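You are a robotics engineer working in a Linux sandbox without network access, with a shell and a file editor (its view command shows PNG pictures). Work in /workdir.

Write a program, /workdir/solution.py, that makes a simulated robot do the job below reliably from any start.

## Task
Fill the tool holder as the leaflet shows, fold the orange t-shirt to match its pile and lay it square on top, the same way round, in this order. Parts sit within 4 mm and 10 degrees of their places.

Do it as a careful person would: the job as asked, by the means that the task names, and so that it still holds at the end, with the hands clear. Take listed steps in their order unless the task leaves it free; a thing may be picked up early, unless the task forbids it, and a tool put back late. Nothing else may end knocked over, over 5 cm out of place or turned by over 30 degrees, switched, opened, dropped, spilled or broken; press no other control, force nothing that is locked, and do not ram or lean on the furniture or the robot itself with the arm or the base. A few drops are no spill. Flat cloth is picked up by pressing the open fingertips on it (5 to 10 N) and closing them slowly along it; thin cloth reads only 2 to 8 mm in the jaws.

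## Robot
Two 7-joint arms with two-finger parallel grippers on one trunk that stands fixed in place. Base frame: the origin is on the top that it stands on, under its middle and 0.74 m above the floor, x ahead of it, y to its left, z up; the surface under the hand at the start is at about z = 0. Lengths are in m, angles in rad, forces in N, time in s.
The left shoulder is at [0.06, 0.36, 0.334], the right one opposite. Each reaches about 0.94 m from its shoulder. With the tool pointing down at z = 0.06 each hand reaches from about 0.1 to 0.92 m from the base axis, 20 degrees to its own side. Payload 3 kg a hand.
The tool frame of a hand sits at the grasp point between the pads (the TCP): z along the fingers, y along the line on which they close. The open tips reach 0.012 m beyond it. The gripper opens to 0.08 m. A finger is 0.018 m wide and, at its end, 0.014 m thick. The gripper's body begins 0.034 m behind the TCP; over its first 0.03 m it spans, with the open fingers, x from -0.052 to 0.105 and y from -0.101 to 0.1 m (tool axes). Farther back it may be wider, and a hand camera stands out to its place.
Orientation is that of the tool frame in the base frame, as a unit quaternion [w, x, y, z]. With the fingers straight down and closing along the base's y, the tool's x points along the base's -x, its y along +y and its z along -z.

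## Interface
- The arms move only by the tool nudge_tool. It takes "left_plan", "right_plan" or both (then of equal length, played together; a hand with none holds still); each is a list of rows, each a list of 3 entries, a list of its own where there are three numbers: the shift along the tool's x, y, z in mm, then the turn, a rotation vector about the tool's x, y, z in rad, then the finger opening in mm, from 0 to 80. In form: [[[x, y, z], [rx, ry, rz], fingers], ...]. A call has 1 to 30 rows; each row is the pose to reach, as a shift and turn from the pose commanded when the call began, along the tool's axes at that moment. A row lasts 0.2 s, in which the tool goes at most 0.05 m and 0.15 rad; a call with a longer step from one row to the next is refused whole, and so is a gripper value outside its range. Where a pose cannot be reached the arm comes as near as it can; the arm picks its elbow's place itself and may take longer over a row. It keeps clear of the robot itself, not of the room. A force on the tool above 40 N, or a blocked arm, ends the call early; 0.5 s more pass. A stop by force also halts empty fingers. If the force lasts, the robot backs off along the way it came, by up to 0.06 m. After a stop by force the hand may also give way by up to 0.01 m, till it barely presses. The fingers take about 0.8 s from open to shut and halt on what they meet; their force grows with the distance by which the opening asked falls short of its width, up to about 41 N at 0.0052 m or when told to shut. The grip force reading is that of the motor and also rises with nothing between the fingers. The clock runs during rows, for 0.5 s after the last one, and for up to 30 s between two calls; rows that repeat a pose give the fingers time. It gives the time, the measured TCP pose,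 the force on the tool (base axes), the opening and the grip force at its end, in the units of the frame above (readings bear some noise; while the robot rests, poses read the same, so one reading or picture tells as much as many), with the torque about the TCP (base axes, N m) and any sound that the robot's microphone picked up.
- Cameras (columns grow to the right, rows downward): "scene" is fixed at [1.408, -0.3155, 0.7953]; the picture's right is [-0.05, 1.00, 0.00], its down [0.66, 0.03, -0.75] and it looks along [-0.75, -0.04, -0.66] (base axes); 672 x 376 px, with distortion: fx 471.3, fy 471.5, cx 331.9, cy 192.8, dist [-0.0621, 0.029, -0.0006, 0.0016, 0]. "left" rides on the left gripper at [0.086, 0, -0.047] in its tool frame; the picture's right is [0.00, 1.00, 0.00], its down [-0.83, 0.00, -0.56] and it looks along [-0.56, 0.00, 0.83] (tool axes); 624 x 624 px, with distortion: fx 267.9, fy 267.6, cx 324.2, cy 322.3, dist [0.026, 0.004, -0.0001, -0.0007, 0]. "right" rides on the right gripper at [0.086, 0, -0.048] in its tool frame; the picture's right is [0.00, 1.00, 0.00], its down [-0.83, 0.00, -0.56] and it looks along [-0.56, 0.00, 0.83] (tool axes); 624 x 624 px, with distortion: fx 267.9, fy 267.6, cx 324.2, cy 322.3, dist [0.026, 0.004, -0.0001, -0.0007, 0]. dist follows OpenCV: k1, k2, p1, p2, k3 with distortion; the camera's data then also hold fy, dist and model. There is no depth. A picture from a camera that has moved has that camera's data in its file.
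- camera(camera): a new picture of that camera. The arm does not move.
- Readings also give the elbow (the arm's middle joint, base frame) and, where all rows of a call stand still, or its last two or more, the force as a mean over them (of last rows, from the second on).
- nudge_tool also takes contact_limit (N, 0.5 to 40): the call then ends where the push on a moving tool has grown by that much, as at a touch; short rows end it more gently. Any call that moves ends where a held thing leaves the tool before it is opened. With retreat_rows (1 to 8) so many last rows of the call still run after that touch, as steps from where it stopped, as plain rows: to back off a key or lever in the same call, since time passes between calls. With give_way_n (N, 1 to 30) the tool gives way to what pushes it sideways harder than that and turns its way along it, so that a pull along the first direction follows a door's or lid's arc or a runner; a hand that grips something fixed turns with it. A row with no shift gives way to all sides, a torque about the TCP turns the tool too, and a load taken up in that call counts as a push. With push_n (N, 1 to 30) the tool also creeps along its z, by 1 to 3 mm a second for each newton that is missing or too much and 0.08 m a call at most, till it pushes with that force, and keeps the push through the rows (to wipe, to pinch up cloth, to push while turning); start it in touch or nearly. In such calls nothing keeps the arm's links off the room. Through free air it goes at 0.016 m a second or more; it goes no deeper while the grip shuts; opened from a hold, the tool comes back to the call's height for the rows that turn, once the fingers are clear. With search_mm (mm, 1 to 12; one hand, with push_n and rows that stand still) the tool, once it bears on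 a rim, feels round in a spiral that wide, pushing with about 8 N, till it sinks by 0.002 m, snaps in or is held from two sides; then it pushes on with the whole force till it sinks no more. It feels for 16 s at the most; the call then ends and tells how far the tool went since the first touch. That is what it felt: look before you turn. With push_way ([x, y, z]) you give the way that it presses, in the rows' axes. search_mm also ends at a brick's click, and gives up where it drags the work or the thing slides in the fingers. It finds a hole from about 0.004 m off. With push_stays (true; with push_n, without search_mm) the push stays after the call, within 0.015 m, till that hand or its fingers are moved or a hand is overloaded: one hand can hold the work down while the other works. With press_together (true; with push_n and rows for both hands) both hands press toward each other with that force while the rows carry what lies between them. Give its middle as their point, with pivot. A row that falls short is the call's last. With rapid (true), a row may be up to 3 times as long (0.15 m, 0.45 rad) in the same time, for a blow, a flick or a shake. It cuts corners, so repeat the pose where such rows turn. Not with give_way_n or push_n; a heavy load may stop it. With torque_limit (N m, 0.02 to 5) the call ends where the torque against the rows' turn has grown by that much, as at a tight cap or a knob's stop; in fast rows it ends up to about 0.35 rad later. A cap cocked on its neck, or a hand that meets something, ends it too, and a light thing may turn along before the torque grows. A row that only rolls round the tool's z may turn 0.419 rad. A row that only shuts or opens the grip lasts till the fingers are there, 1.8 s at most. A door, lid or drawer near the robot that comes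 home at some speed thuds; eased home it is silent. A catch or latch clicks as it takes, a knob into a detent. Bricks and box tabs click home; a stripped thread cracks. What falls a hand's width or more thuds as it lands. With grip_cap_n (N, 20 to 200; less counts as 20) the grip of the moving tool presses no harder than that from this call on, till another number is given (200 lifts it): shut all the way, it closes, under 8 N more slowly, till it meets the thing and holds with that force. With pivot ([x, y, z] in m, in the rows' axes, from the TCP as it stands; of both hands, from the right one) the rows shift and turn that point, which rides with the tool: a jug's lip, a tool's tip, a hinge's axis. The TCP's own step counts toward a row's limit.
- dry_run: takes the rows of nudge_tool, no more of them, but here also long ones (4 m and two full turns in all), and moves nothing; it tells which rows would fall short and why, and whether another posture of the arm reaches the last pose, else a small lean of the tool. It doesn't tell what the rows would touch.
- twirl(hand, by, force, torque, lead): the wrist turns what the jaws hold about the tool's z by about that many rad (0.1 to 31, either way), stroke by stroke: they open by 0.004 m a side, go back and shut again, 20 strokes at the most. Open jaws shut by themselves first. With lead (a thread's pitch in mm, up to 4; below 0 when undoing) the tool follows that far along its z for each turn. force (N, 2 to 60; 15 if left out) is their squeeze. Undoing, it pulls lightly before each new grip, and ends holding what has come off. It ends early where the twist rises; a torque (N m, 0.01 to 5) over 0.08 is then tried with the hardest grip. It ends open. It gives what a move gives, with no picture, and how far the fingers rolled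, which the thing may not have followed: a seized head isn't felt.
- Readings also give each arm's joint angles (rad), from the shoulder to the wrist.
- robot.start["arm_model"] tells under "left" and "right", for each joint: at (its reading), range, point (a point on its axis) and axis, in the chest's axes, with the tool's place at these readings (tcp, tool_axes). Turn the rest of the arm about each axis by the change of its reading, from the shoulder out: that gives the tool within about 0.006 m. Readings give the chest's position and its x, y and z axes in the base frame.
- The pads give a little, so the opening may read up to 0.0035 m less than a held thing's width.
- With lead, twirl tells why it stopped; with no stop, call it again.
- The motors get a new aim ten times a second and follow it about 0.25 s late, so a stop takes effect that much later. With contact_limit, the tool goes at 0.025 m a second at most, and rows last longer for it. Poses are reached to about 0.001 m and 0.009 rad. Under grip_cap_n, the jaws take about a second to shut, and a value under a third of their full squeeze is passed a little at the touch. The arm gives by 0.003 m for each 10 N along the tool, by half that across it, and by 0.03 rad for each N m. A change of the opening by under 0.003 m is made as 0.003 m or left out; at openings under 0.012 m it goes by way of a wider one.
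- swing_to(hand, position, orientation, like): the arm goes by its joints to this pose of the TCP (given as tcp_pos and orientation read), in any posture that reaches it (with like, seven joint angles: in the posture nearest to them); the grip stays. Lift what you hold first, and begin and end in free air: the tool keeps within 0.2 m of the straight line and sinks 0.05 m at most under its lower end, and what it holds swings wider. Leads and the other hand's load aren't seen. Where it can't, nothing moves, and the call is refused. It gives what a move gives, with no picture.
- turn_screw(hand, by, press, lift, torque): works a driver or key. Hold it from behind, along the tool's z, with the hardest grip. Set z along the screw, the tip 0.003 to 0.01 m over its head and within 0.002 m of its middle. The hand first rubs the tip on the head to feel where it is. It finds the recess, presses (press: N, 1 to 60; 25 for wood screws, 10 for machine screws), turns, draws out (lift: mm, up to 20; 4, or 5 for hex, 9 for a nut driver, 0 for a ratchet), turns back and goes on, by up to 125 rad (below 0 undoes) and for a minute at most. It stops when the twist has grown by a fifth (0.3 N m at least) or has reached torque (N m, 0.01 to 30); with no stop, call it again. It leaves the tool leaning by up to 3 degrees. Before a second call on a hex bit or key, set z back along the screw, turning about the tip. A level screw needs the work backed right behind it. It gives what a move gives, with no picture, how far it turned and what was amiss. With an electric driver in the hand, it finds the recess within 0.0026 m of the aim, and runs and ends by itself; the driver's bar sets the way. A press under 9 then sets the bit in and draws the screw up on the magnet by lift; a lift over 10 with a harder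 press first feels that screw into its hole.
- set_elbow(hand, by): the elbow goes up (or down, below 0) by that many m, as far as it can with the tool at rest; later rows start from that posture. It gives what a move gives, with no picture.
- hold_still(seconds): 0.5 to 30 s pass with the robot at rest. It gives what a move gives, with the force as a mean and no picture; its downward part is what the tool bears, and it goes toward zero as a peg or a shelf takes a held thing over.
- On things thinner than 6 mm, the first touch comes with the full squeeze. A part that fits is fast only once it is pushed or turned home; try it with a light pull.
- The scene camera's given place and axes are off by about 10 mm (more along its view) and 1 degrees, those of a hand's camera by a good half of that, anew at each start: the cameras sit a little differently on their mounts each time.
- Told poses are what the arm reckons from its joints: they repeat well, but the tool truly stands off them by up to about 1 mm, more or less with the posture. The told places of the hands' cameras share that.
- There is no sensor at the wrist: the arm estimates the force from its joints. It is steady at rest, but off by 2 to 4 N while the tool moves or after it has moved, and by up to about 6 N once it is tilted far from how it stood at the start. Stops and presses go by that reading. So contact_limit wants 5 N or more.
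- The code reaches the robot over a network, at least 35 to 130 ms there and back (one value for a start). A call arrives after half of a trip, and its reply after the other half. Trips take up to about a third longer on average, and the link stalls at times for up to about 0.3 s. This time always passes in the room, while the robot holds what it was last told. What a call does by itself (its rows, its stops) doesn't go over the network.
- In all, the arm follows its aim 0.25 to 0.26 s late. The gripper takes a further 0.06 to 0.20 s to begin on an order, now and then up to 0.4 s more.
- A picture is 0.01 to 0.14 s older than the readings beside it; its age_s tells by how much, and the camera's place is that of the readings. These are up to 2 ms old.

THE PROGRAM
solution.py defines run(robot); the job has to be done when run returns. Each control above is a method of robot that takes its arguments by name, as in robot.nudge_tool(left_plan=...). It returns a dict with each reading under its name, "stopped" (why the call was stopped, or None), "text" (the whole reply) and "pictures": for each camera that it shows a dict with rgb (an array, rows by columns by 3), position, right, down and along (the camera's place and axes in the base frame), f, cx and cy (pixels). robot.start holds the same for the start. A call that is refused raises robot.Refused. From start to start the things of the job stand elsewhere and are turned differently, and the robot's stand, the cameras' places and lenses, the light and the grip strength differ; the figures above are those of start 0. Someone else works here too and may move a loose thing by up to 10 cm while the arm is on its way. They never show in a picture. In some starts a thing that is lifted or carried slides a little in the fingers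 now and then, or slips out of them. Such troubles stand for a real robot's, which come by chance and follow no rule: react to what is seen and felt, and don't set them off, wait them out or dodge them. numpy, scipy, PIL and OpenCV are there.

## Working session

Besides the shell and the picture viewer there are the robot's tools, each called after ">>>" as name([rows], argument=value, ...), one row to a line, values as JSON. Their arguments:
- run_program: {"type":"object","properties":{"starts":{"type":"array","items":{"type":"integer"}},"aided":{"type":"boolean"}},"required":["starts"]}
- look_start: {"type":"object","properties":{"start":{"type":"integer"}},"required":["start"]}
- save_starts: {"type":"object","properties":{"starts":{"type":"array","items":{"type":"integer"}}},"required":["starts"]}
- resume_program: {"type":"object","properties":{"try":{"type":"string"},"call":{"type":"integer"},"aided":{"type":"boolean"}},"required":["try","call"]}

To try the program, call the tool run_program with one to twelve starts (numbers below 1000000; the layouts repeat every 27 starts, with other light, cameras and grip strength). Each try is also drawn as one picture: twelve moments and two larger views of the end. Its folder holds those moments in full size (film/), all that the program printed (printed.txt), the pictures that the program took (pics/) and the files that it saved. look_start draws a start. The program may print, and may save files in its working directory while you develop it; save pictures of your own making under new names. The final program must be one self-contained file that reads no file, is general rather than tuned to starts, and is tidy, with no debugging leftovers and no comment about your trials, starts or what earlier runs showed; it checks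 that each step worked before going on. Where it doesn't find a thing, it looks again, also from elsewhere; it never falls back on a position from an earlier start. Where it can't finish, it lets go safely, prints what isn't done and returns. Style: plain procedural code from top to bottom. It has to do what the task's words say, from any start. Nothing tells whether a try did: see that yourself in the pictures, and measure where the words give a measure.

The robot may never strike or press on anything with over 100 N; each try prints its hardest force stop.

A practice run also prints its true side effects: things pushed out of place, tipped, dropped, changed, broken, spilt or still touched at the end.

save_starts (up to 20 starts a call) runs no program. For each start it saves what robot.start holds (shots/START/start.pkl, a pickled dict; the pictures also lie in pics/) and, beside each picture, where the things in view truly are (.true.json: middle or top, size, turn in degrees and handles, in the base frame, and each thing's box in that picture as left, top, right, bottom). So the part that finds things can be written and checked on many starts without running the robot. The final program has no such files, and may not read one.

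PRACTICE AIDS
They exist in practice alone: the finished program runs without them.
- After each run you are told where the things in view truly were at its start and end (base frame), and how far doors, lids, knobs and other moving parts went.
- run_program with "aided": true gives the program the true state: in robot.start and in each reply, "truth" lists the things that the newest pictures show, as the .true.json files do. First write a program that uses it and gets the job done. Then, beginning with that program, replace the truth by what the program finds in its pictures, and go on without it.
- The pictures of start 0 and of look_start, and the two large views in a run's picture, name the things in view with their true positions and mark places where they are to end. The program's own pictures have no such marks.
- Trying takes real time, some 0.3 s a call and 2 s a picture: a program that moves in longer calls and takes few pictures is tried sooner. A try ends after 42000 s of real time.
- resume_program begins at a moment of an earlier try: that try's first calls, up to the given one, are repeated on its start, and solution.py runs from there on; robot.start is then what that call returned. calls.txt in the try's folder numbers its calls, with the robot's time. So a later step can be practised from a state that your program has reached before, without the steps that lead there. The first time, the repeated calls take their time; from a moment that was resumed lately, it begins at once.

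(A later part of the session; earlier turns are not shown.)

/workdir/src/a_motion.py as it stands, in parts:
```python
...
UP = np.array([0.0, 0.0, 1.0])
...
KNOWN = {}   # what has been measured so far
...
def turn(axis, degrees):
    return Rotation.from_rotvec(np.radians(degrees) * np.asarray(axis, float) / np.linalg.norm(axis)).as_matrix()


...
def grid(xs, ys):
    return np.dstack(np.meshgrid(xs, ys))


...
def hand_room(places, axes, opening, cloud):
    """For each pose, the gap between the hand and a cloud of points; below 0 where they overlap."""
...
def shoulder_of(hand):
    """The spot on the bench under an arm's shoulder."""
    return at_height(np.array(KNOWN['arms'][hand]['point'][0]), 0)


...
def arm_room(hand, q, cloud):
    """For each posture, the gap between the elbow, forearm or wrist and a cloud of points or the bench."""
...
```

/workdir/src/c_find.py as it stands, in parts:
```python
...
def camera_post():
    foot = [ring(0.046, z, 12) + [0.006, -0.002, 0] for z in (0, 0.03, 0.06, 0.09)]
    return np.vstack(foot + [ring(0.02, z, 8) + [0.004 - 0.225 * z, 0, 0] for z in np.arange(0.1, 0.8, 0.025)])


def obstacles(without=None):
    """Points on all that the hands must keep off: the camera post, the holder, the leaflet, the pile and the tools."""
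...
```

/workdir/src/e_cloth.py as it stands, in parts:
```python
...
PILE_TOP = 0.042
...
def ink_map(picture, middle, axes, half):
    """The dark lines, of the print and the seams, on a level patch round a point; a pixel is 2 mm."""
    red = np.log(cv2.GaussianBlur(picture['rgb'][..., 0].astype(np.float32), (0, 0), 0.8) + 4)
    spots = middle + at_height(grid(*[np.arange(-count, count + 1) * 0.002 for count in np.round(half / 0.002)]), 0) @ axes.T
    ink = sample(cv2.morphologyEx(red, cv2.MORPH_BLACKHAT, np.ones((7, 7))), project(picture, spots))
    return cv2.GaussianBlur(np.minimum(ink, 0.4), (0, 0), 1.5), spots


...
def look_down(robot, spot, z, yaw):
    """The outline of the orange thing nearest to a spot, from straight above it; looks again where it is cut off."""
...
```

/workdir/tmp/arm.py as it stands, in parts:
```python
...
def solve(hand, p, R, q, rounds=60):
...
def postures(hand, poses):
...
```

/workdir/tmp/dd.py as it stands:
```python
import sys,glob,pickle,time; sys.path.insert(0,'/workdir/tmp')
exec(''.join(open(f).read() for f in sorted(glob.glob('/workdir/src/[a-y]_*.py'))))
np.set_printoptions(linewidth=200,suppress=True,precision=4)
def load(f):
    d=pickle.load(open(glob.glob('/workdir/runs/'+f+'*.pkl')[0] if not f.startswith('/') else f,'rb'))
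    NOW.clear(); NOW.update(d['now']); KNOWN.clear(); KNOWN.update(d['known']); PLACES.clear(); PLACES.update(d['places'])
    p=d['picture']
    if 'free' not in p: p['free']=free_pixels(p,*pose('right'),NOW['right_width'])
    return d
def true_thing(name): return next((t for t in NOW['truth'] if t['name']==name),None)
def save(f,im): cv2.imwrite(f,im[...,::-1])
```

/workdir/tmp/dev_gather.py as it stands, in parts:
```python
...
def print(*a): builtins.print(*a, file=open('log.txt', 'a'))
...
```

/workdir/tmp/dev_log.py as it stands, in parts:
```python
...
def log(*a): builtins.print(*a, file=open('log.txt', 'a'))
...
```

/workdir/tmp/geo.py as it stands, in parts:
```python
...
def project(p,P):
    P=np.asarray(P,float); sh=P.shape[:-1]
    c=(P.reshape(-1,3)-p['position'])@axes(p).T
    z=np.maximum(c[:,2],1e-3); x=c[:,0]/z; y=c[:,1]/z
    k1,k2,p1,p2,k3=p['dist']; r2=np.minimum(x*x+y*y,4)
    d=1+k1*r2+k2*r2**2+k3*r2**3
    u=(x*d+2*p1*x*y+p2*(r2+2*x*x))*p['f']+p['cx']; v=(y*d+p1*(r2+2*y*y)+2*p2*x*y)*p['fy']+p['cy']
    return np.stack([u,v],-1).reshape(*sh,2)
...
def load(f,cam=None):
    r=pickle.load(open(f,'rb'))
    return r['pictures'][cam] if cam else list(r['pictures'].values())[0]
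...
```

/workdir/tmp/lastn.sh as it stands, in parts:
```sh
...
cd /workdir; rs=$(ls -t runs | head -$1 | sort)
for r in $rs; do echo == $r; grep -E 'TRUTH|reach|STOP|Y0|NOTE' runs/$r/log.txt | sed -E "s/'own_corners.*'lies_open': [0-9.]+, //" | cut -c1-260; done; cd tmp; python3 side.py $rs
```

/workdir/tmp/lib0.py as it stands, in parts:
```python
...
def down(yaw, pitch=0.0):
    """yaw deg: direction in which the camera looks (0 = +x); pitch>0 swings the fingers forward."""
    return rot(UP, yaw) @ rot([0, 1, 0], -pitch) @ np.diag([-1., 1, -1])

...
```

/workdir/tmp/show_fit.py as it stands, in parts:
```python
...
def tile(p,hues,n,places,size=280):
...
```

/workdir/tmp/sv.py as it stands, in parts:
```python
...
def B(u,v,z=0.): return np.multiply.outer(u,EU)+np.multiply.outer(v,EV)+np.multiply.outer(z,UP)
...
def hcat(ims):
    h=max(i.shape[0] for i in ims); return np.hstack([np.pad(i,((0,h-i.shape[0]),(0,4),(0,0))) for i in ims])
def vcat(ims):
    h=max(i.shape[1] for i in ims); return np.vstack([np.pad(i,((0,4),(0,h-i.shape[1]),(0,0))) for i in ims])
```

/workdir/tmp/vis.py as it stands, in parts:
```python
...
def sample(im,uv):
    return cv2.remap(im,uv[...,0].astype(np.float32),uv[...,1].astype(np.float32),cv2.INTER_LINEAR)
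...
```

View /workdir/tmp/o.png

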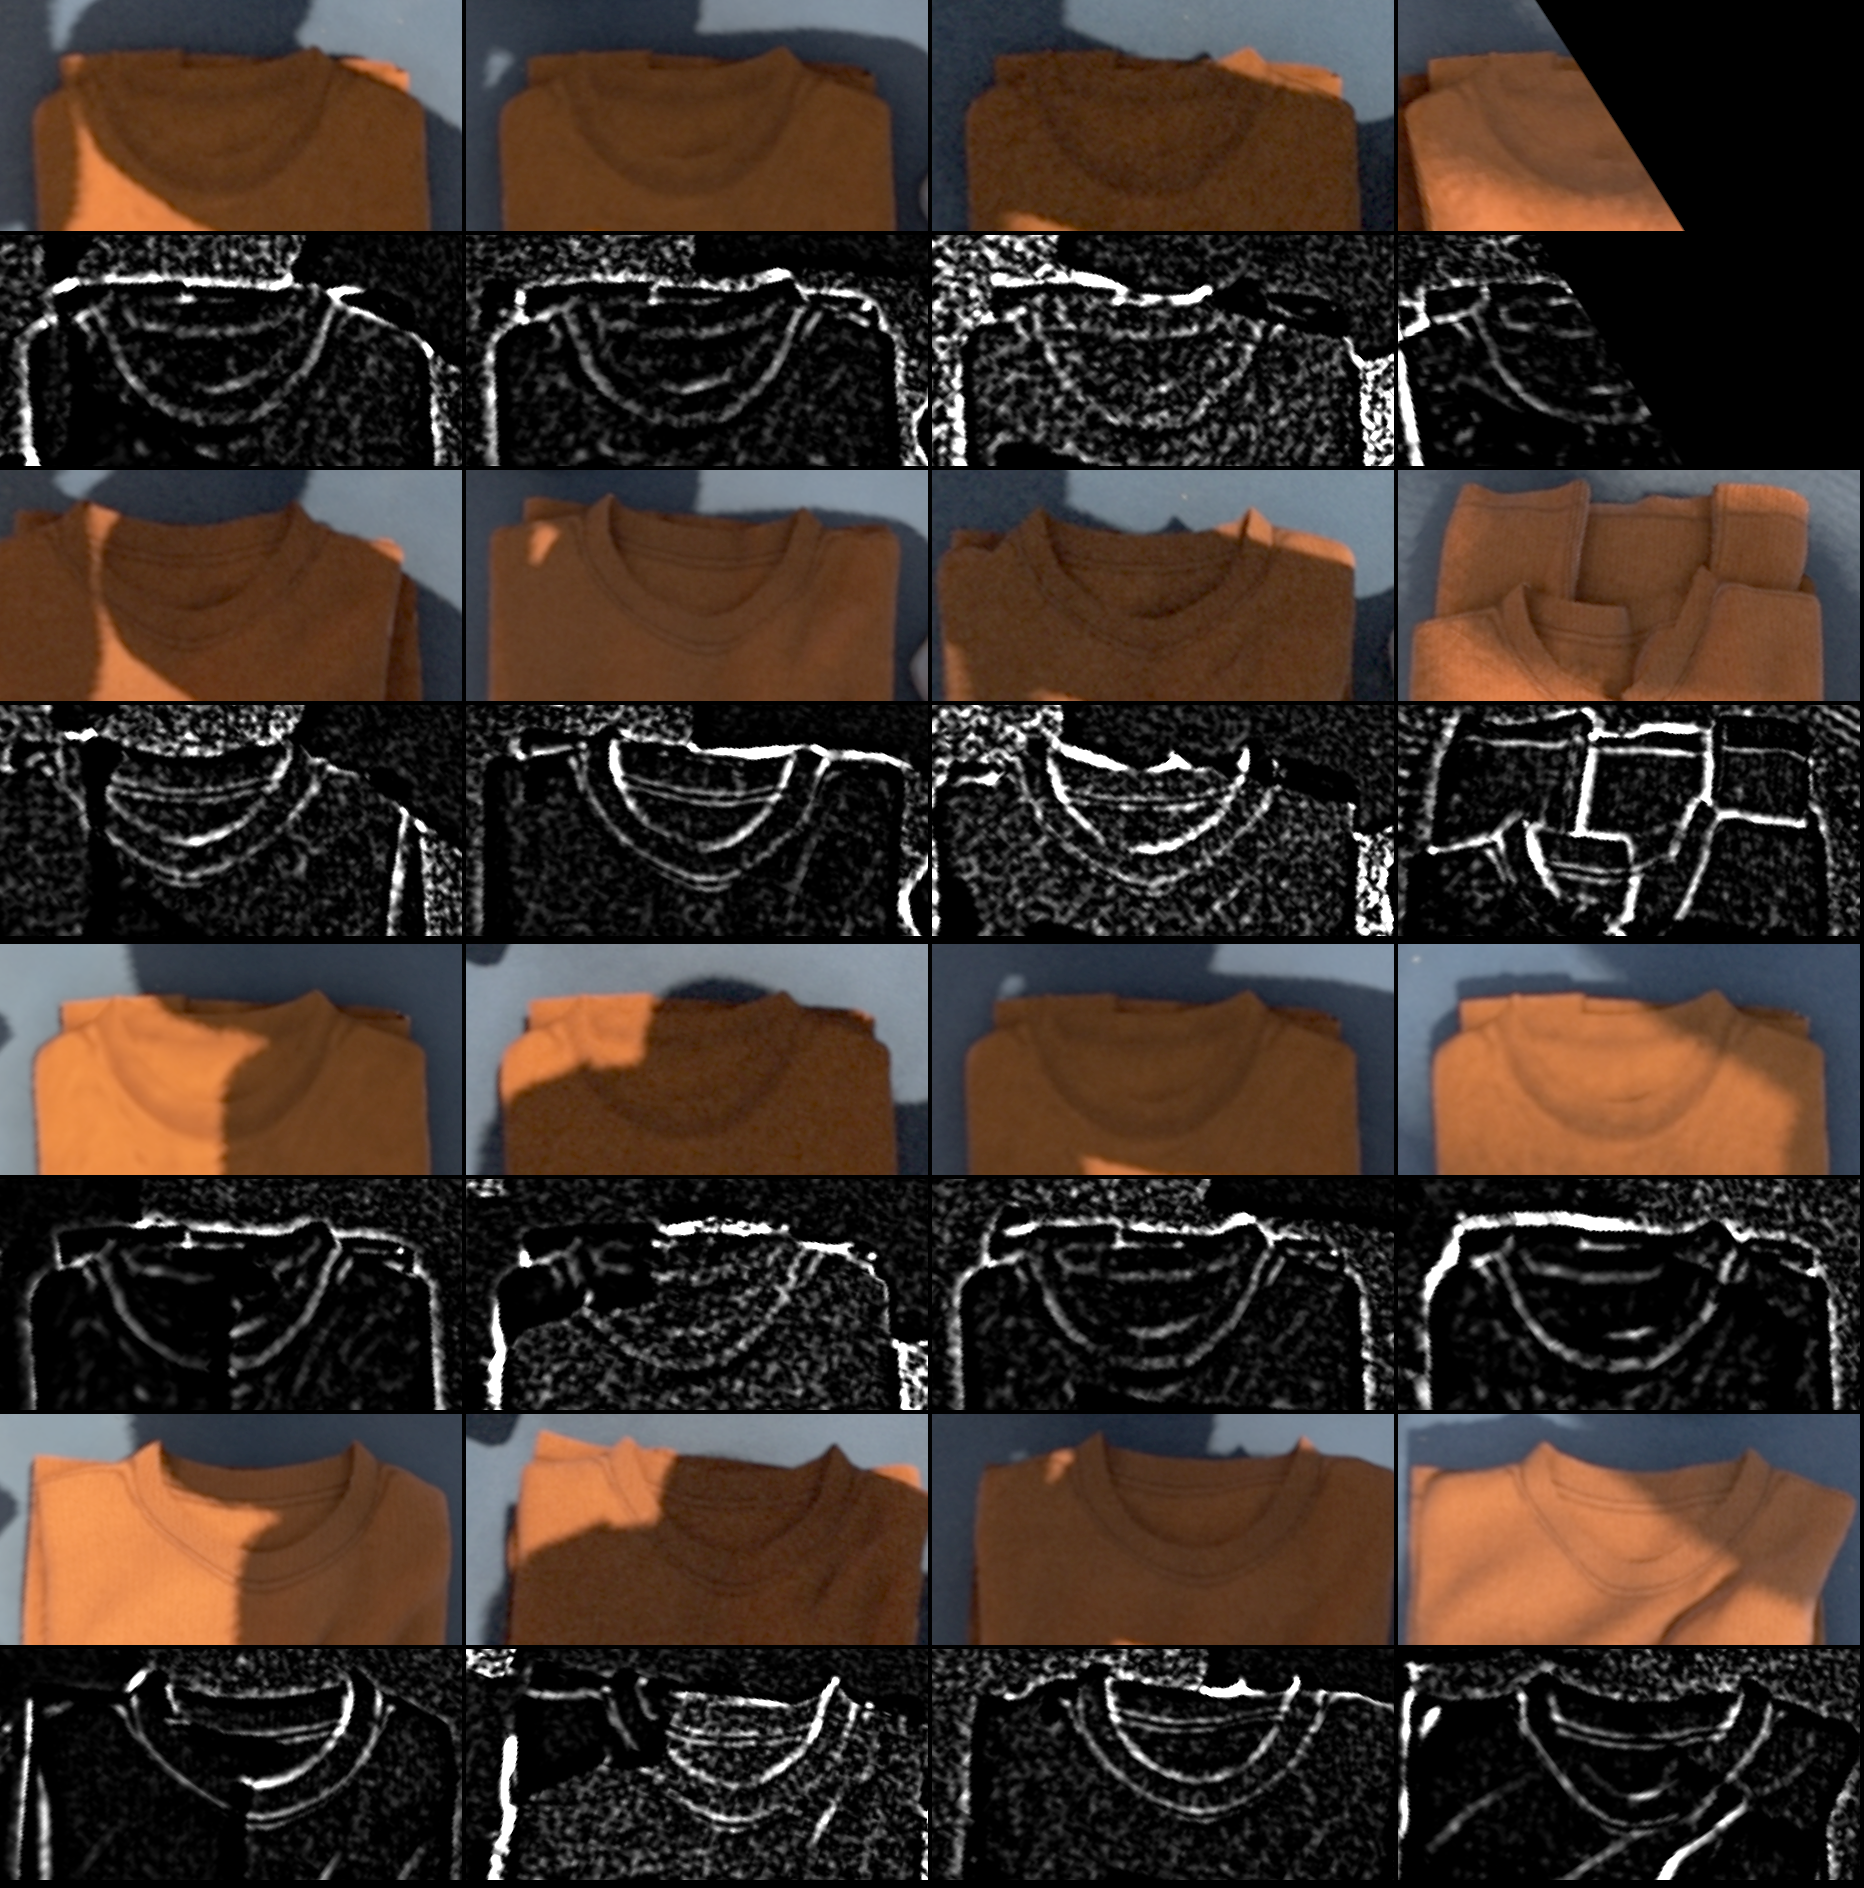

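```bash
cd /workdir/tmp; cat > t_collar.py <<'EOF'
import os, ast
from sv import *

def collar_on_pile(picture):
    """How far to the left of the pile's middle the collar's seam and edge show, and how clearly."""
    middle, square, size = KNOWN['pile']
    ink, spots = ink_map(picture, middle + square @ [0.045 - size[0] / 2, 0, PILE_TOP + 0.015], square, np.array([0.05, 0.11]))
    x, y = grid(np.arange(-23, 6) * 0.002, np.arange(-32, 33) * 0.002).transpose(2, 0, 1)
    arcs = sum(np.exp(-((np.hypot(x + depth + apex, y * depth / half) - depth) / 0.004) ** 2) * (x > -0.04 - apex / 3)
               for apex, depth, half in ARCS)
    _, likeness, _, (column, row) = cv2.minMaxLoc(cv2.matchTemplate(np.minimum(ink, CAP), arcs.astype(np.float32), cv2.TM_CCOEFF_NORMED))
    return ((spots[row + 32, column + 23] - middle) @ square)[:2], likeness, ink, arcs

def parabolas(picture):
    middle, square, size = KNOWN['pile']
    ink, spots = ink_map(picture, middle + square @ [0.05 - size[0] / 2, 0, PILE_TOP + 0.015], square, np.array([0.05, 0.11]))
    x, y = grid(np.arange(-22, 5) * 0.002, np.arange(-30, 31) * 0.002).transpose(2, 0, 1)
    arcs = sum(np.exp(-(x + apex + bend * y ** 2) ** 2 / (1 + (2 * bend * y) ** 2) / 0.004 ** 2) for apex, bend in PAR)
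    _, likeness, _, (column, row) = cv2.minMaxLoc(cv2.matchTemplate(np.minimum(ink, CAP), arcs.astype(np.float32), cv2.TM_CCOEFF_NORMED))
    return ((spots[row + 30, column + 22] - middle) @ square)[:2], likeness, ink, arcs

CAP=0.08; PAR=((0,17),(0.02,20))
cases=[]
for f in sorted(glob.glob('/workdir/runs/0[6-9]*/side_*_c.pkl')):
    p,pile=pickle.load(open(f,'rb')); tag=os.path.basename(f)[5:-6]; t=None
    for l in open(os.path.dirname(f)+'/log.txt'):
        if l.startswith('TRUTH '+tag+' '): t=ast.literal_eval(l[l.index('{'):])
    cases.append((f.split('/')[-2]+' '+tag,p,pile,t))
cases=[c for c in cases if c[0][:3]>='067']
cells=[]
for name,p,pile,t in cases:
    KNOWN['pile']=pile; m,sq,size=pile
    (x,y),l,ink,arcs=parabolas(p)
    print(name,round(x,3),round(y,3),round(l,2),t and t['neck'])
    g=grid(np.arange(-0.12,0.12,0.00104),np.arange(-0.14,-0.02,0.00104))
    loc=np.dstack([g[...,1],g[...,0],0*g[...,0]+0.057])
    im=(255*(sample(p['rgb'],project(p,m+loc@sq.T))/255.)**0.6).astype(np.uint8)
    for apex,bend in PAR:
        for dy in np.arange(-0.05,0.051,0.01): cv2.circle(im,(int((y+dy+0.12)/0.00104),int((x-apex-bend*dy**2+0.14)/0.00104)),1,(0,255,255),-1)
    cv2.putText(im,'%s %.2f'%(name,l),(2,112),0,0.4,(255,255,255)); cells.append(im)
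cv2.imwrite('o.png',vcat([hcat(cells[i:i+8]) for i in range(0,len(cells),8)])[...,::-1])
EOF
python3 t_collar.py | grep -v None
```

```text
075_start114 0 -0.026 0.0 0.36 [-0.111, 0.002, 0.049]
075_start114 1 -0.034 0.012 0.35 [-0.111, 0.002, 0.049]
076_start119 0 -0.055 0.026 0.38 [-0.116, 0.015, 0.049]
076_start119 1 -0.057 0.028 0.42 [-0.116, 0.015, 0.049]
077_start124 0 -0.052 -0.006 0.42 [-0.109, 0.005, 0.049]
077_start124 1 -0.05 -0.004 0.48 [-0.109, 0.006, 0.049]
078_start84 0 -0.051 0.018 0.46 [-0.113, 0.017, 0.048]
078_start84 1 -0.051 0.02 0.63 [-0.113, 0.017, 0.048]
079_start114 1 -0.034 0.014 0.37 [-0.111, 0.002, 0.049]
079_start114 2 -0.034 0.01 0.46 [-0.113, -0.001, 0.05]
080_start119 1 -0.057 0.028 0.44 [-0.116, 0.015, 0.049]
080_start119 2 -0.053 0.01 0.66 [-0.116, 0.012, 0.05]
081_start124 1 -0.042 0.012 0.44 [-0.109, 0.008, 0.049]
081_start124 2 -0.044 0.002 0.59 [-0.109, 0.004, 0.049]
082_start84 1 -0.051 0.028 0.56 [-0.113, 0.025, 0.049]
082_start84 2 -0.053 0.02 0.5 [-0.113, 0.023, 0.049]
083_start114 1 -0.034 0.012 0.4 [-0.111, 0.002, 0.049]
083_start114 2 -0.048 -0.022 0.53 [-0.113, -0.02, 0.049]
084_start119 1 -0.053 0.022 0.53 [-0.115, 0.015, 0.05]
084_start119 2 -0.055 0.026 0.51 [-0.115, 0.015, 0.05]
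085_start124 1 -0.05 -0.004 0.52 [-0.109, 0.005, 0.049]
085_start124 2 -0.044 -0.008 0.5 [-0.111, -0.007, 0.05]
086_start84 1 -0.051 0.022 0.56 [-0.113, 0.022, 0.049]
086_start84 2 -0.051 0.01 0.63 [-0.113, 0.011, 0.048]
```

View /workdir/tmp/o.png

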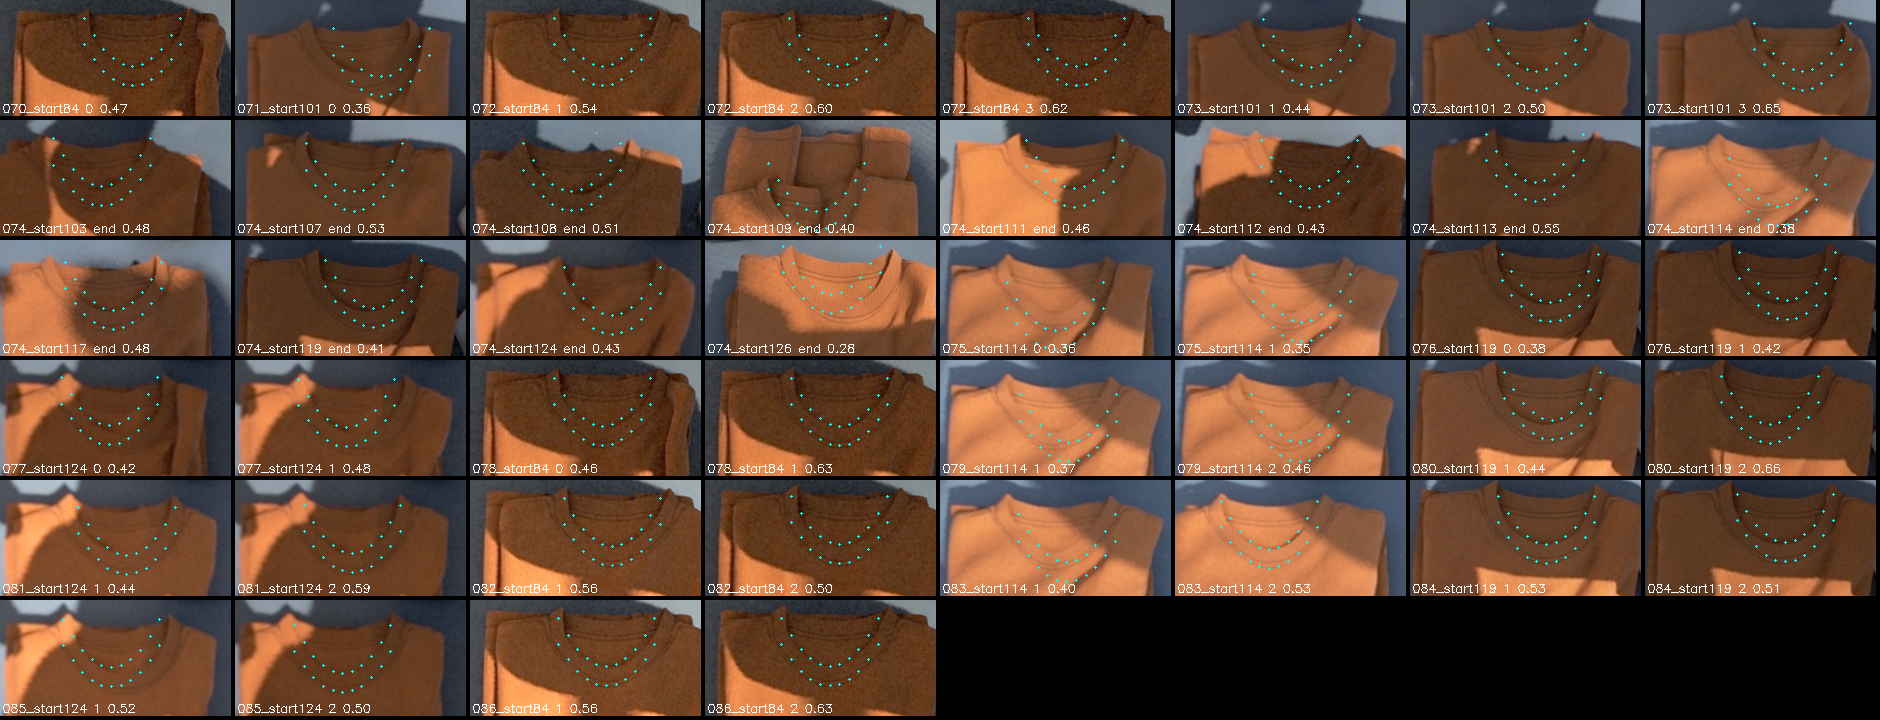

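```bash
cd /workdir/tmp; cat > t_collar2.py <<'EOF'
import os, ast
from sv import *
cases=[]
for f in sorted(glob.glob('/workdir/runs/0[6-9]*/side_*_c.pkl')):
    p,pile=pickle.load(open(f,'rb')); tag=os.path.basename(f)[5:-6]; t=None
    for l in open(os.path.dirname(f)+'/log.txt'):
        if l.startswith('TRUTH '+tag+' '): t=ast.literal_eval(l[l.index('{'):])
    if t: cases.append((f.split('/')[-2]+' '+tag,p,pile,t['neck']))
# end truths of run 074 (neck in base frame) are not on file; add pictures without truth for the overlay only
maps=[]; mean=0
for name,p,(m,sq,size),neck in cases:
    ink,spots=ink_map(p,m+sq@[0.05-size[0]/2,0,PILE_TOP+0.015],sq,np.array([0.05,0.11]))
    maps.append((ink,(spots-m)@sq,neck))
    mean=mean+np.minimum(ink_map(p,m+sq@[neck[0]+0.03,neck[1],PILE_TOP+0.015],sq,np.array([0.05,0.09]))[0],0.08)
im=cv2.resize((mean/len(cases)*255/0.07).clip(0,255).astype(np.uint8).T,None,fx=8,fy=8,interpolation=cv2.INTER_CUBIC); cv2.imwrite('o.png',im)
res=[]
for cap,power,h1,h2,gap,sig,n in product((0.04,0.06,0.09),(1.6,2,2.5),(0.052,0.056,0.06),(0.04,0.044,0.048),(0.016,0.02),(0.003,0.005),(22,26)):
    x,y=grid(np.arange(-n,5)*0.002,np.arange(-33,34)*0.002).transpose(2,0,1)
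    arcs=0
    for apex,half in ((0,h1),(gap,h2)):
        d=(0.05-apex*0.9); u=abs(y)/half
        arcs=arcs+np.exp(-(x+apex+d*u**power)**2/(1+(d*power*u**(power-1)/half)**2)/sig**2)
    e=[];ls=[]
    for ink,loc,neck in maps:
        _,l,_,(c,r)=cv2.minMaxLoc(cv2.matchTemplate(np.minimum(ink,cap),arcs.astype(np.float32),cv2.TM_CCOEFF_NORMED))
        e.append(loc[r+33,c+n,1]-neck[1]); ls.append(l)
    res.append((np.std(e),np.mean(e),np.abs(e).max(),np.mean(ls),np.min(ls),cap,power,h1,h2,gap,sig,n))
res=np.array(res); print(len(cases)); print(res[np.argsort(res[:,0])[:8]]); print(res[np.argsort(-res[:,3])[:8]])
EOF
python3 t_collar2.py
```

```text
24
[[ 0.0024  0.0015  0.005   0.4959  0.3229  0.09    2.      0.06    0.048   0.02    0.003  26.    ]
 [ 0.0025  0.0015  0.005   0.4991  0.3526  0.06    2.5     0.06    0.048   0.02    0.003  26.    ]
 [ 0.0025  0.002   0.007   0.4259  0.3213  0.04    2.      0.056   0.048   0.02    0.003  26.    ]
 [ 0.0025  0.0014  0.005   0.502   0.3516  0.06    2.      0.06    0.048   0.02    0.003  26.    ]
 [ 0.0026  0.0015  0.005   0.4852  0.3394  0.06    2.5     0.06    0.048   0.016   0.003  26.    ]
 [ 0.0026  0.0014  0.005   0.482   0.3624  0.04    2.      0.06    0.048   0.02    0.003  26.    ]
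 [ 0.0026  0.0017  0.005   0.4708  0.3576  0.04    2.5     0.06    0.048   0.016   0.003  26.    ]
 [ 0.0026  0.0021  0.007   0.4299  0.3552  0.04    2.5     0.056   0.048   0.02    0.003  26.    ]]
[[ 0.0048  0.0045  0.013   0.6271  0.4225  0.06    2.      0.06    0.044   0.02    0.005  22.    ]
 [ 0.0048  0.0044  0.013   0.623   0.3882  0.06    2.      0.06    0.048   0.02    0.005  22.    ]
 [ 0.0041  0.003   0.012   0.6202  0.408   0.06    2.5     0.06    0.044   0.02    0.005  22.    ]
 [ 0.0046  0.0043  0.012   0.6111  0.3927  0.06    2.5     0.06    0.044   0.016   0.005  22.    ]
 [ 0.0044  0.0032  0.012   0.6109  0.4087  0.04    2.      0.06    0.048   0.02    0.005  22.    ]
 [ 0.0034  0.0026  0.01    0.6108  0.3778  0.06    2.5     0.06    0.048   0.02    0.005  22.    ]
 [ 0.0044  0.0038  0.012   0.6096  0.4074  0.06    2.      0.06    0.044   0.016   0.005  22.    ]
 [ 0.0047  0.0042  0.013   0.609   0.4285  0.04    2.      0.06    0.044   0.02    0.005  22.    ]]
```

View /workdir/tmp/o.png

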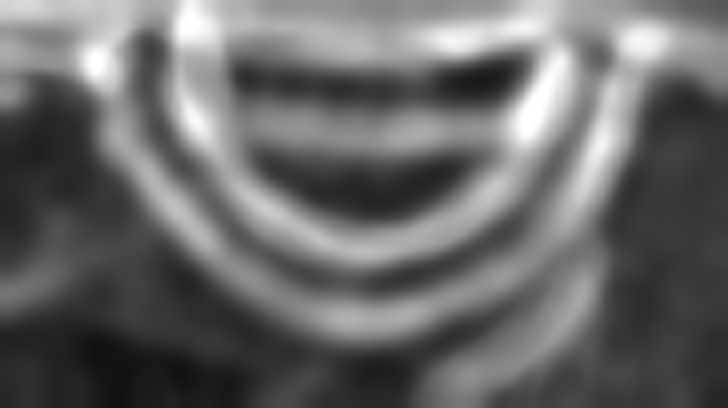

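```bash
cd /workdir; grep -n -B5 -A5 "STOP" runs/074_start109/log.txt | cut -c1-420; echo; grep -h "fold_collar:[0-9]*>go\|fold_collar:[0-9]*>pinch_edges:[0-9]* " runs/074_*/log.txt runs/067_*/log.txt | sed -E 's/\| ([lr]) \[[^]]*\]/\1/g' | cut -c1-150
```

```text
199-196 301.1 seat_tool:934>try_seating:914>pick_up:782>move:211 | r [0.8197, -0.4081, 0.0301] F[0.3, 1.0, 0.2] w0.068
200-197 301.8 seat_tool:934>try_seating:914>pick_up:782>settle:754>move:211 | r [0.8196, -0.4077, 0.0288] F[-1.2, 1.3, 0.1] w0.068
201-198 302.6 seat_tool:934>try_seating:914>pick_up:782>settle:754>move:211 | r [0.8197, -0.4087, 0.0289] F[-1.4, 0.6, -0.8] w0.068
202-199 304.0 seat_tool:934>try_seating:914>pick_up:783>set_fingers:215 | r [0.8196, -0.4086, 0.0288] F[-1.5, 0.7, -0.5] w0.051
203-200 305.3 seat_tool:934>try_seating:914>pick_up:785>move:211 | r [0.8197, -0.4089, 0.0596] F[-0.7, -0.2, 0.5] w0.0031
204:      STOP stopped in row 3 (right hand): the held thing left the tool; the commanded pose is now the measured one
205-201 306.2 seat_tool:934>try_seating:914>pick_up:787>let_go:766>set_fingers:215 | r [0.8196, -0.4091, 0.0593] F[-0.7, -0.1, 0.5] w0.0081
206-202 307.4 seat_tool:934>try_seating:914>pick_up:787>let_go:767>set_fingers:215 | r [0.8196, -0.409, 0.0593] F[-0.6, -0.2, 0.4] w0.0678
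207-203 308.6 seat_tool:934>try_seating:914>pick_up:787>let_go:768>rise:220>move:211 | r [0.8195, -0.409, 0.1293] F[0.0, -1.9, -1.6] w0.0678
208-204 309.7 seat_tool:939>look_round:899>set_fingers:215 | r [0.8197, -0.4092, 0.1298] F[0.6, -1.6, -1.6] w0.0798
209-205 313.1 seat_tool:939>look_round:901>travel:259>swing:226 | r [0.6801, -0.42, 0.2505] F[0.6, 2.6, -0.6] w0.0798
--
307-298 454.7 fold_collar:1221>pinch_edges:1106>set_fingers:215 | l [0.4005, 0.5493, 0.2498] F[-0.9, 2.0, -0.7] w0.0431
308-299 458.6 fold_collar:1221>pinch_edges:1107>travel:259>swing:226 | l [0.207, -0.1661, 0.0646] F[-2.2, 0.8, 0.5] w0.0431
309-300 459.3 fold_collar:1221>pinch_edges:1107>travel:259>move:211 | l [0.2072, -0.166, 0.0646] F[-2.2, 0.8, 0.5] w0.0431
310-301 463.7 fold_collar:1221>pinch_edges:1109 | l [0.2224, -0.1517, 0.0175] F[-3.6, -1.0, 2.8] w0.0053 | r [0.3394, -0.2698, 0.0171] F[-1.6, -1.8, 5.5] w0.0073
311-302 467.4 fold_collar:1229>go:1078 | l [0.4198, 0.0579, 0.164] F[-1.1, 1.0, -0.3] w0.0022 | r [0.5446, -0.0616, 0.1641] F[-2.8, 1.1, 0.0] w0.007
312:      STOP stopped in row 15 (right hand): the force on the tool passed its limit at 40 N (the readings are from after the stop); the commanded pose is now the measured one
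313-304 470.2 fold_collar:1230>stroke_out:1140 | l [0.4198, 0.0586, 0.224] F[-0.6, -1.1, 0.1] w0.0753 | r [0.5441, -0.062, 0.224] F[-0.6, -1.6, -0.7] w0.0748
314-305 471.2 fold_collar:1231>measure_shirt:1061>look_down:1017>set_fingers:215 | r [0.5442, -0.0619, 0.224] F[-0.6, -1.6, -0.4] w0.0798
315-306 473.1 fold_collar:1231>measure_shirt:1061>look_down:1020>park_left:1012>travel:259>swing:226 | l [0.3993, 0.5503, 0.2499] F[-1.9, -1.5, -0.6] w0.0753
316-307 473.9 fold_collar:1231>measure_shirt:1061>look_down:1020>park_left:1012>travel:259>move:211 | l [0.4012, 0.5497, 0.2503] F[-2.2, -0.5, -0.5] w0.0753
317-308 477.1 fold_collar:1231>measure_shirt:1061>look_down:1021>travel:259>swing:226 | r [0.5576, 0.0698, 0.378] F[0.4, -0.9, 1.2] w0.0798

331 513.0 fold_collar:1221>pinch_edges:1109 l F[-0.7, -0.9, 4.0] w0.0041 r F[-0.6, -2.8, 9.7] w0.003
332 517.6 fold_collar:1229>go:1078 l F[2.2, -1.3, 1.4] w0.0023 r F[-0.7, -1.0, 1.5] w0.0019
266 436.4 fold_collar:1221>pinch_edges:1109 l F[-0.1, -0.8, 2.0] w0.0053 r F[-2.6, -0.2, 7.5] w0.0043
267 441.0 fold_collar:1229>go:1078 l F[2.3, 1.5, -0.4] w0.0028 r F[-1.8, 0.9, 1.8] w0.004
264 421.0 fold_collar:1221>pinch_edges:1109 l F[-3.3, -2.5, 5.1] w0.0027 r F[-3.4, 0.3, 8.3] w0.0062
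265 425.9 fold_collar:1229>go:1078 l F[1.2, -1.6, 2.3] w0.0027 r F[-0.9, 4.1, 1.6] w0.0051
301 463.7 fold_collar:1221>pinch_edges:1109 l F[-3.6, -1.0, 2.8] w0.0053 r F[-1.6, -1.8, 5.5] w0.0073
302 467.4 fold_collar:1229>go:1078 l F[-1.1, 1.0, -0.3] w0.0022 r F[-2.8, 1.1, 0.0] w0.007
267 418.9 fold_collar:1221>pinch_edges:1109 l F[1.6, -0.8, 4.8] w0.0039 r F[-1.9, -2.2, 6.9] w0.0062
268 423.8 fold_collar:1229>go:1078 l F[1.7, -2.8, -0.7] w0.0035 r F[-1.3, 1.3, 1.1] w0.0047
260 411.3 fold_collar:1221>pinch_edges:1109 l F[-0.8, -2.9, 3.8] w0.0026 r F[-3.7, -1.8, 6.9] w0.0067
261 416.4 fold_collar:1229>go:1078 l F[-0.7, -0.6, 0.2] w0.0022 r F[-0.7, -0.4, 0.7] w0.0048
303 469.3 fold_collar:1221>pinch_edges:1109 l F[-1.8, -3.2, 5.4] w0.0062 r F[-3.4, -2.7, 7.6] w0.0046
304 474.2 fold_collar:1229>go:1078 l F[2.0, -1.5, 1.0] w0.0043 r F[-0.7, -0.2, 2.4] w0.0043
314 501.8 fold_collar:1221>pinch_edges:1109 l F[0.1, -2.8, 6.6] w0.0026 r F[-2.5, -0.7, 6.1] w0.0063
315 506.7 fold_collar:1229>go:1078 l F[1.9, -1.5, 3.9] w0.0023 r F[-1.6, 2.5, 0.0] w0.004
303 500.5 fold_collar:1221>pinch_edges:1109 l F[-0.2, -2.2, 3.6] w0.0046 r F[-3.0, -1.4, 7.8] w0.0065
304 505.6 fold_collar:1229>go:1078 l F[2.0, -1.5, 0.6] w0.0029 r F[-2.0, -0.2, 1.6] w0.0062
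319 499.8 fold_collar:1221>pinch_edges:1109 l F[-0.8, -0.8, 4.7] w0.0061 r F[-4.0, -1.7, 7.0] w0.0063
320 504.6 fold_collar:1229>go:1078 l F[1.2, -2.3, 2.6] w0.0041 r F[-1.7, 0.7, 1.8] w0.0041
266 440.9 fold_collar:1221>pinch_edges:1109 l F[-0.5, -2.1, 5.2] w0.0059 r F[-2.8, -1.3, 6.9] w0.0074
267 445.9 fold_collar:1229>go:1078 l F[-1.6, 1.1, 1.3] w0.0017 r F[1.2, 1.0, -0.1] w0.0067
309 502.9 fold_collar:1221>pinch_edges:1109 l F[-0.4, -0.8, 4.0] w0.0027 r F[-1.1, 1.1, 5.5] w0.007
310 507.9 fold_collar:1229>go:1078 l F[1.6, -1.0, -0.3] w0.0022 r F[1.0, 0.8, -0.2] w0.0066
270 442.6 fold_collar:1221>pinch_edges:1109 l F[1.7, -2.9, 9.0] w0.0046 r F[-3.2, 0.4, 4.7] w0.0068
271 447.6 fold_collar:1229>go:1078 l F[2.7, -1.3, 0.6] w0.0023 r F[0.9, 2.5, -1.0] w0.0061
365 567.5 fold_collar:1221>pinch_edges:1109 l F[-1.4, -0.5, 5.5] w0.0025 r F[-1.1, 0.0, 8.6] w0.0062
366 572.7 fold_collar:1229>go:1078 l F[-2.3, 1.7, 3.6] w0.0025 r F[-0.7, 0.7, -1.5] w0.0059
284 448.0 fold_collar:1221>pinch_edges:1109 l F[-1.3, 1.4, 2.7] w0.0193 r F[1.8, 2.2, 3.9] w0.019
292 460.4 fold_collar:1221>pinch_edges:1109 l F[-0.9, -0.3, 7.8] w0.0025 r F[-1.2, -2.0, 18.1] w0.0042
293 465.4 fold_collar:1229>go:1078 l F[-0.4, 2.6, 2.6] w0.0025 r F[-1.1, 1.1, 0.5] w0.0039
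286 460.2 fold_collar:1221>pinch_edges:1109 l F[-2.3, 0.5, 2.2] w0.0062 r F[-1.7, -1.8, 9.7] w0.0072
287 464.8 fold_collar:1229>go:1078 l F[-1.6, 1.2, -0.7] w0.0031 r F[-0.3, 1.4, 2.3] w0.0062
272 426.3 fold_collar:1221>pinch_edges:1109 l F[-3.3, -1.8, 4.9] w0.0038 r F[-3.2, -1.7, 4.7] w0.0042
273 431.4 fold_collar:1229>go:1078 l F[1.7, -0.4, 0.5] w0.0021 r F[0.9, -0.3, -1.0] w0.0038
266 422.2 fold_collar:1221>pinch_edges:1109 l F[0.7, -2.9, 6.7] w0.0043 r F[-1.0, -1.2, 8.3] w0.0046
267 426.8 fold_collar:1229>go:1078 l F[0.7, -3.9, -0.2] w0.0041 r F[-2.3, 1.4, 3.0] w0.0041
267 434.6 fold_collar:1221>pinch_edges:1109 l F[-2.7, -2.7, 8.1] w0.0044 r F[-2.7, -1.2, 8.1] w0.0041
268 439.2 fold_collar:1229>go:1078 l F[-0.1, -1.8, 1.1] w0.0027 r F[-3.4, 3.3, 2.2] w0.0037
328 529.4 fold_collar:1221>pinch_edges:1109 l F[-2.1, -1.7, 8.7] w0.007 r F[-3.6, -1.9, 10.5] w0.0021
329 534.0 fold_collar:1229>go:1078 l F[2.4, -2.2, 1.4] w0.0065 r F[-1.0, 1.0, 2.1] w0.0021
287 460.6 fold_collar:1221>pinch_edges:1109 l F[-2.0, -2.4, 7.7] w0.0018 r F[-0.9, -1.6, 8.4] w0.0062
288 465.7 fold_collar:1229>go:1078 l F[-0.1, -0.7, 0.4] w0.0018 r F[0.2, 1.0, 1.6] w0.0042
255 414.7 fold_collar:1221>pinch_edges:1109 l F[-2.1, -1.1, 4.8] w0.0065 r F[-1.7, -1.6, 9.3] w0.0065
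256 420.1 fold_collar:1229>go:1078 l F[2.2, -0.7, -1.7] w0.0048 r F[-2.9, 1.7, -0.4] w0.0065
265 417.6 fold_collar:1221>pinch_edges:1109 l F[-1.8, -2.0, 4.1] w0.0041 r F[-2.1, -3.5, 6.1] w0.0061
266 422.4 fold_collar:1229>go:1078 l F[0.4, -2.4, 1.7] w0.0026 r F[-0.3, 2.2, -0.9] w0.0042
281 455.4 fold_collar:1221>pinch_edges:1109 l F[-0.4, -0.8, 2.9] w0.0036 r F[-2.1, -1.6, 6.2] w0.0064
282 460.6 fold_collar:1229>go:1078 l F[2.1, -0.1, 1.5] w0.0036 r F[-3.0, 1.0, -0.5] w0.0051
```

```bash
cd /workdir/tmp; cat > t_cross.py <<'EOF'
from sv import *
load(sorted(glob.glob('/workdir/runs/067_start84/*look_down.pkl'))[-1])
post=camera_post()
for k,(u,v,yaw) in enumerate(np.load('piles.npy')):
    yaw=yaw%180-90; m,sq=B(u,v),turn(UP,45+yaw); KNOWN['pile']=m,sq,None
    hand=sq@down(90,15)
    x=max(-0.06,((post-m)@sq[:,0]).max()+0.11)
    P=np.array([m+sq@[x,y,0.066+z] for y,z in ((-0.1,0.07),(-0.08,0),(-0.04,0),(0,0.04),(0.06,0.02),(0.11,0.005))]); H=np.array([hand]*len(P))
    q,c=postures('right',P[:1],H[:1],obstacles())
    qs=solve('right',P,H,np.tile(q,(len(P),1)),20)[0]
    print(k,round(x,3),round(c[0],2),q[0].round(1),(1000*hand_room(P,H,40,post)).round(),(1000*arm_room('right',qs,post)).round(),((shoulder_of('left')-m)@sq)[:2].round(3))
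EOF
python3 t_cross.py
```

```text
0 -0.06 0.01 [ 1.2  0.2 -0.   2.5  0.6  0.5 -1.7] [98. 86. 86. 86. 86. 86.] [158. 138. 119. 109.  95.  76.] [0.001 0.206]
1 -0.06 0.13 [ 1.3 -0.  -0.   2.7  0.7  0.3 -1.5] [65. 20. 14. 38. 39. 74.] [84. 67. 50. 37. 32. 40.] [0.021 0.232]
2 -0.06 0.04 [ 1.3  0.  -0.   2.7  0.7  0.4 -1.6] [71. 31. 21. 36. 37. 61.] [99. 80. 60. 46. 35. 37.] [0.046 0.218]
3 -0.06 0.15 [ 1.3 -0.   0.   2.8  0.7  0.3 -1.6] [71. 26. 17. 40. 28. 54.] [105.  85.  63.  46.  30.  36.] [0.038 0.247]
4 -0.06 0.18 [ 1.4 -0.  -0.   2.8  0.7  0.2 -1.3] [63. 13.  9. 36. 66. 89.] [63. 51. 38. 31. 39. 47.] [-0.021  0.231]
5 -0.06 0.14 [ 1.4 -0.  -0.   2.8  0.7  0.3 -1.4] [64. 17. 12. 37. 51. 79.] [76. 61. 45. 34. 34. 41.] [0.008 0.231]
6 -0.06 0.01 [ 1.2  0.  -0.   2.6  0.6  0.4 -1.8] [79. 43. 23. 44. 20. 37.] [121.  96.  71.  52.  27.  25.] [0.094 0.201]
7 -0.06 0.09 [ 1.4 -0.  -0.   2.7  0.7  0.3 -1.5] [66. 19. 16. 37. 43. 75.] [84. 67. 50. 38. 35. 38.] [0.023 0.224]
8 -0.06 0.01 [ 1.   0.1 -0.   2.6  0.6  0.5 -1.9] [113.  96.  77.  68.  67.  67.] [201. 176. 149. 130.  98.  80.] [0.028 0.284]
9 -0.05 0.01 [ 1.1  0.1 -0.   2.6  0.5  0.5 -1.9] [99. 76. 51. 55. 26. 14.] [159. 130. 100.  77.  38.  17.] [0.135 0.203]
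10 -0.06 0.01 [ 1.2  0.  -0.   2.6  0.6  0.5 -1.9] [91. 60. 31. 51. 21. 19.] [141. 114.  86.  65.  31.  19.] [0.107 0.214]
11 -0.06 0.01 [ 1.4  0.  -0.   2.7  0.7  0.3 -1.4] [ 74.  33.  33.  39.  73. 100.] [82. 70. 58. 53. 60. 53.] [-0.013  0.209]
12 -0.06 0.01 [ 1.3  0.1 -0.   2.6  0.6  0.4 -1.6] [88. 63. 63. 63. 65. 79.] [128. 110.  93.  84.  76.  64.] [0.004 0.21 ]
13 -0.06 0.01 [ 1.1  0.1 -0.   2.6  0.6  0.5 -1.8] [104.  69.  58.  58.  58.  58.] [170. 147. 122. 105.  78.  68.] [0.026 0.266]
14 -0.06 0.0 [ 1.1  0.1 -0.   2.5  0.5  0.6 -2. ] [119. 104.  75.  66.  35.  27.] [198. 170. 138. 115.  72.  44.] [0.11  0.226]
15 -0.06 0.01 [ 1.2  0.  -0.   2.7  0.6  0.4 -1.8] [94. 61. 39. 51. 26. 31.] [148. 122.  95.  76.  46.  35.] [0.073 0.243]
16 -0.056 0.0 [ 1.1  0.1 -0.   2.5  0.5  0.6 -2. ] [118.  97.  66.  63.  33.  12.] [183. 154. 121.  97.  52.  23.] [0.137 0.208]
17 -0.06 0.13 [ 1.3 -0.  -0.   2.7  0.7  0.3 -1.4] [78. 35. 35. 36. 61. 91.] [93. 81. 67. 59. 58. 65.] [-0.041  0.249]
18 -0.052 0.1 [ 1.5  0.  -0.   2.7  0.7  0.2 -1.2] [61.  9. 16. 37. 73. 92.] [55. 45. 34. 30. 44. 42.] [-0.006  0.215]
19 -0.06 0.01 [ 1.1  0.1 -0.   2.6  0.6  0.5 -1.8] [106.  71.  59.  59.  50.  50.] [172. 147. 121. 103.  71.  58.] [0.058 0.239]
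20 -0.06 0.12 [ 1.2 -0.   0.   2.7  0.7  0.4 -1.6] [90. 46. 30. 45. 32. 48.] [129. 108.  85.  68.  47.  46.] [0.023 0.267]
21 -0.06 0.23 [ 1.  -0.1  0.2  2.8  0.7  0.3 -1.6] [78. 34. 19. 39. 20. 46.] [109.  86.  61.  46.  26.  26.] [0.036 0.259]
22 -0.06 0.01 [ 1.2  0.  -0.   2.6  0.6  0.4 -1.8] [81. 44. 24. 44. 21. 36.] [124.  99.  74.  56.  30.  28.] [0.091 0.202]
23 -0.06 0.01 [ 1.2  0.1 -0.   2.6  0.6  0.4 -1.6] [91. 67. 67. 67. 67. 85.] [136. 119. 102.  92.  82.  77.] [-0.022  0.242]
24 -0.06 0.01 [ 1.2  0.  -0.   2.6  0.6  0.4 -1.7] [92. 50. 36. 49. 35. 46.] [139. 115.  91.  74.  49.  45.] [0.06  0.228]
25 -0.06 0.01 [ 1.   0.1 -0.   2.5  0.5  0.5 -1.9] [116. 104.  89.  80.  80.  80.] [219. 193. 167. 148. 115.  95.] [0.015 0.297]
```

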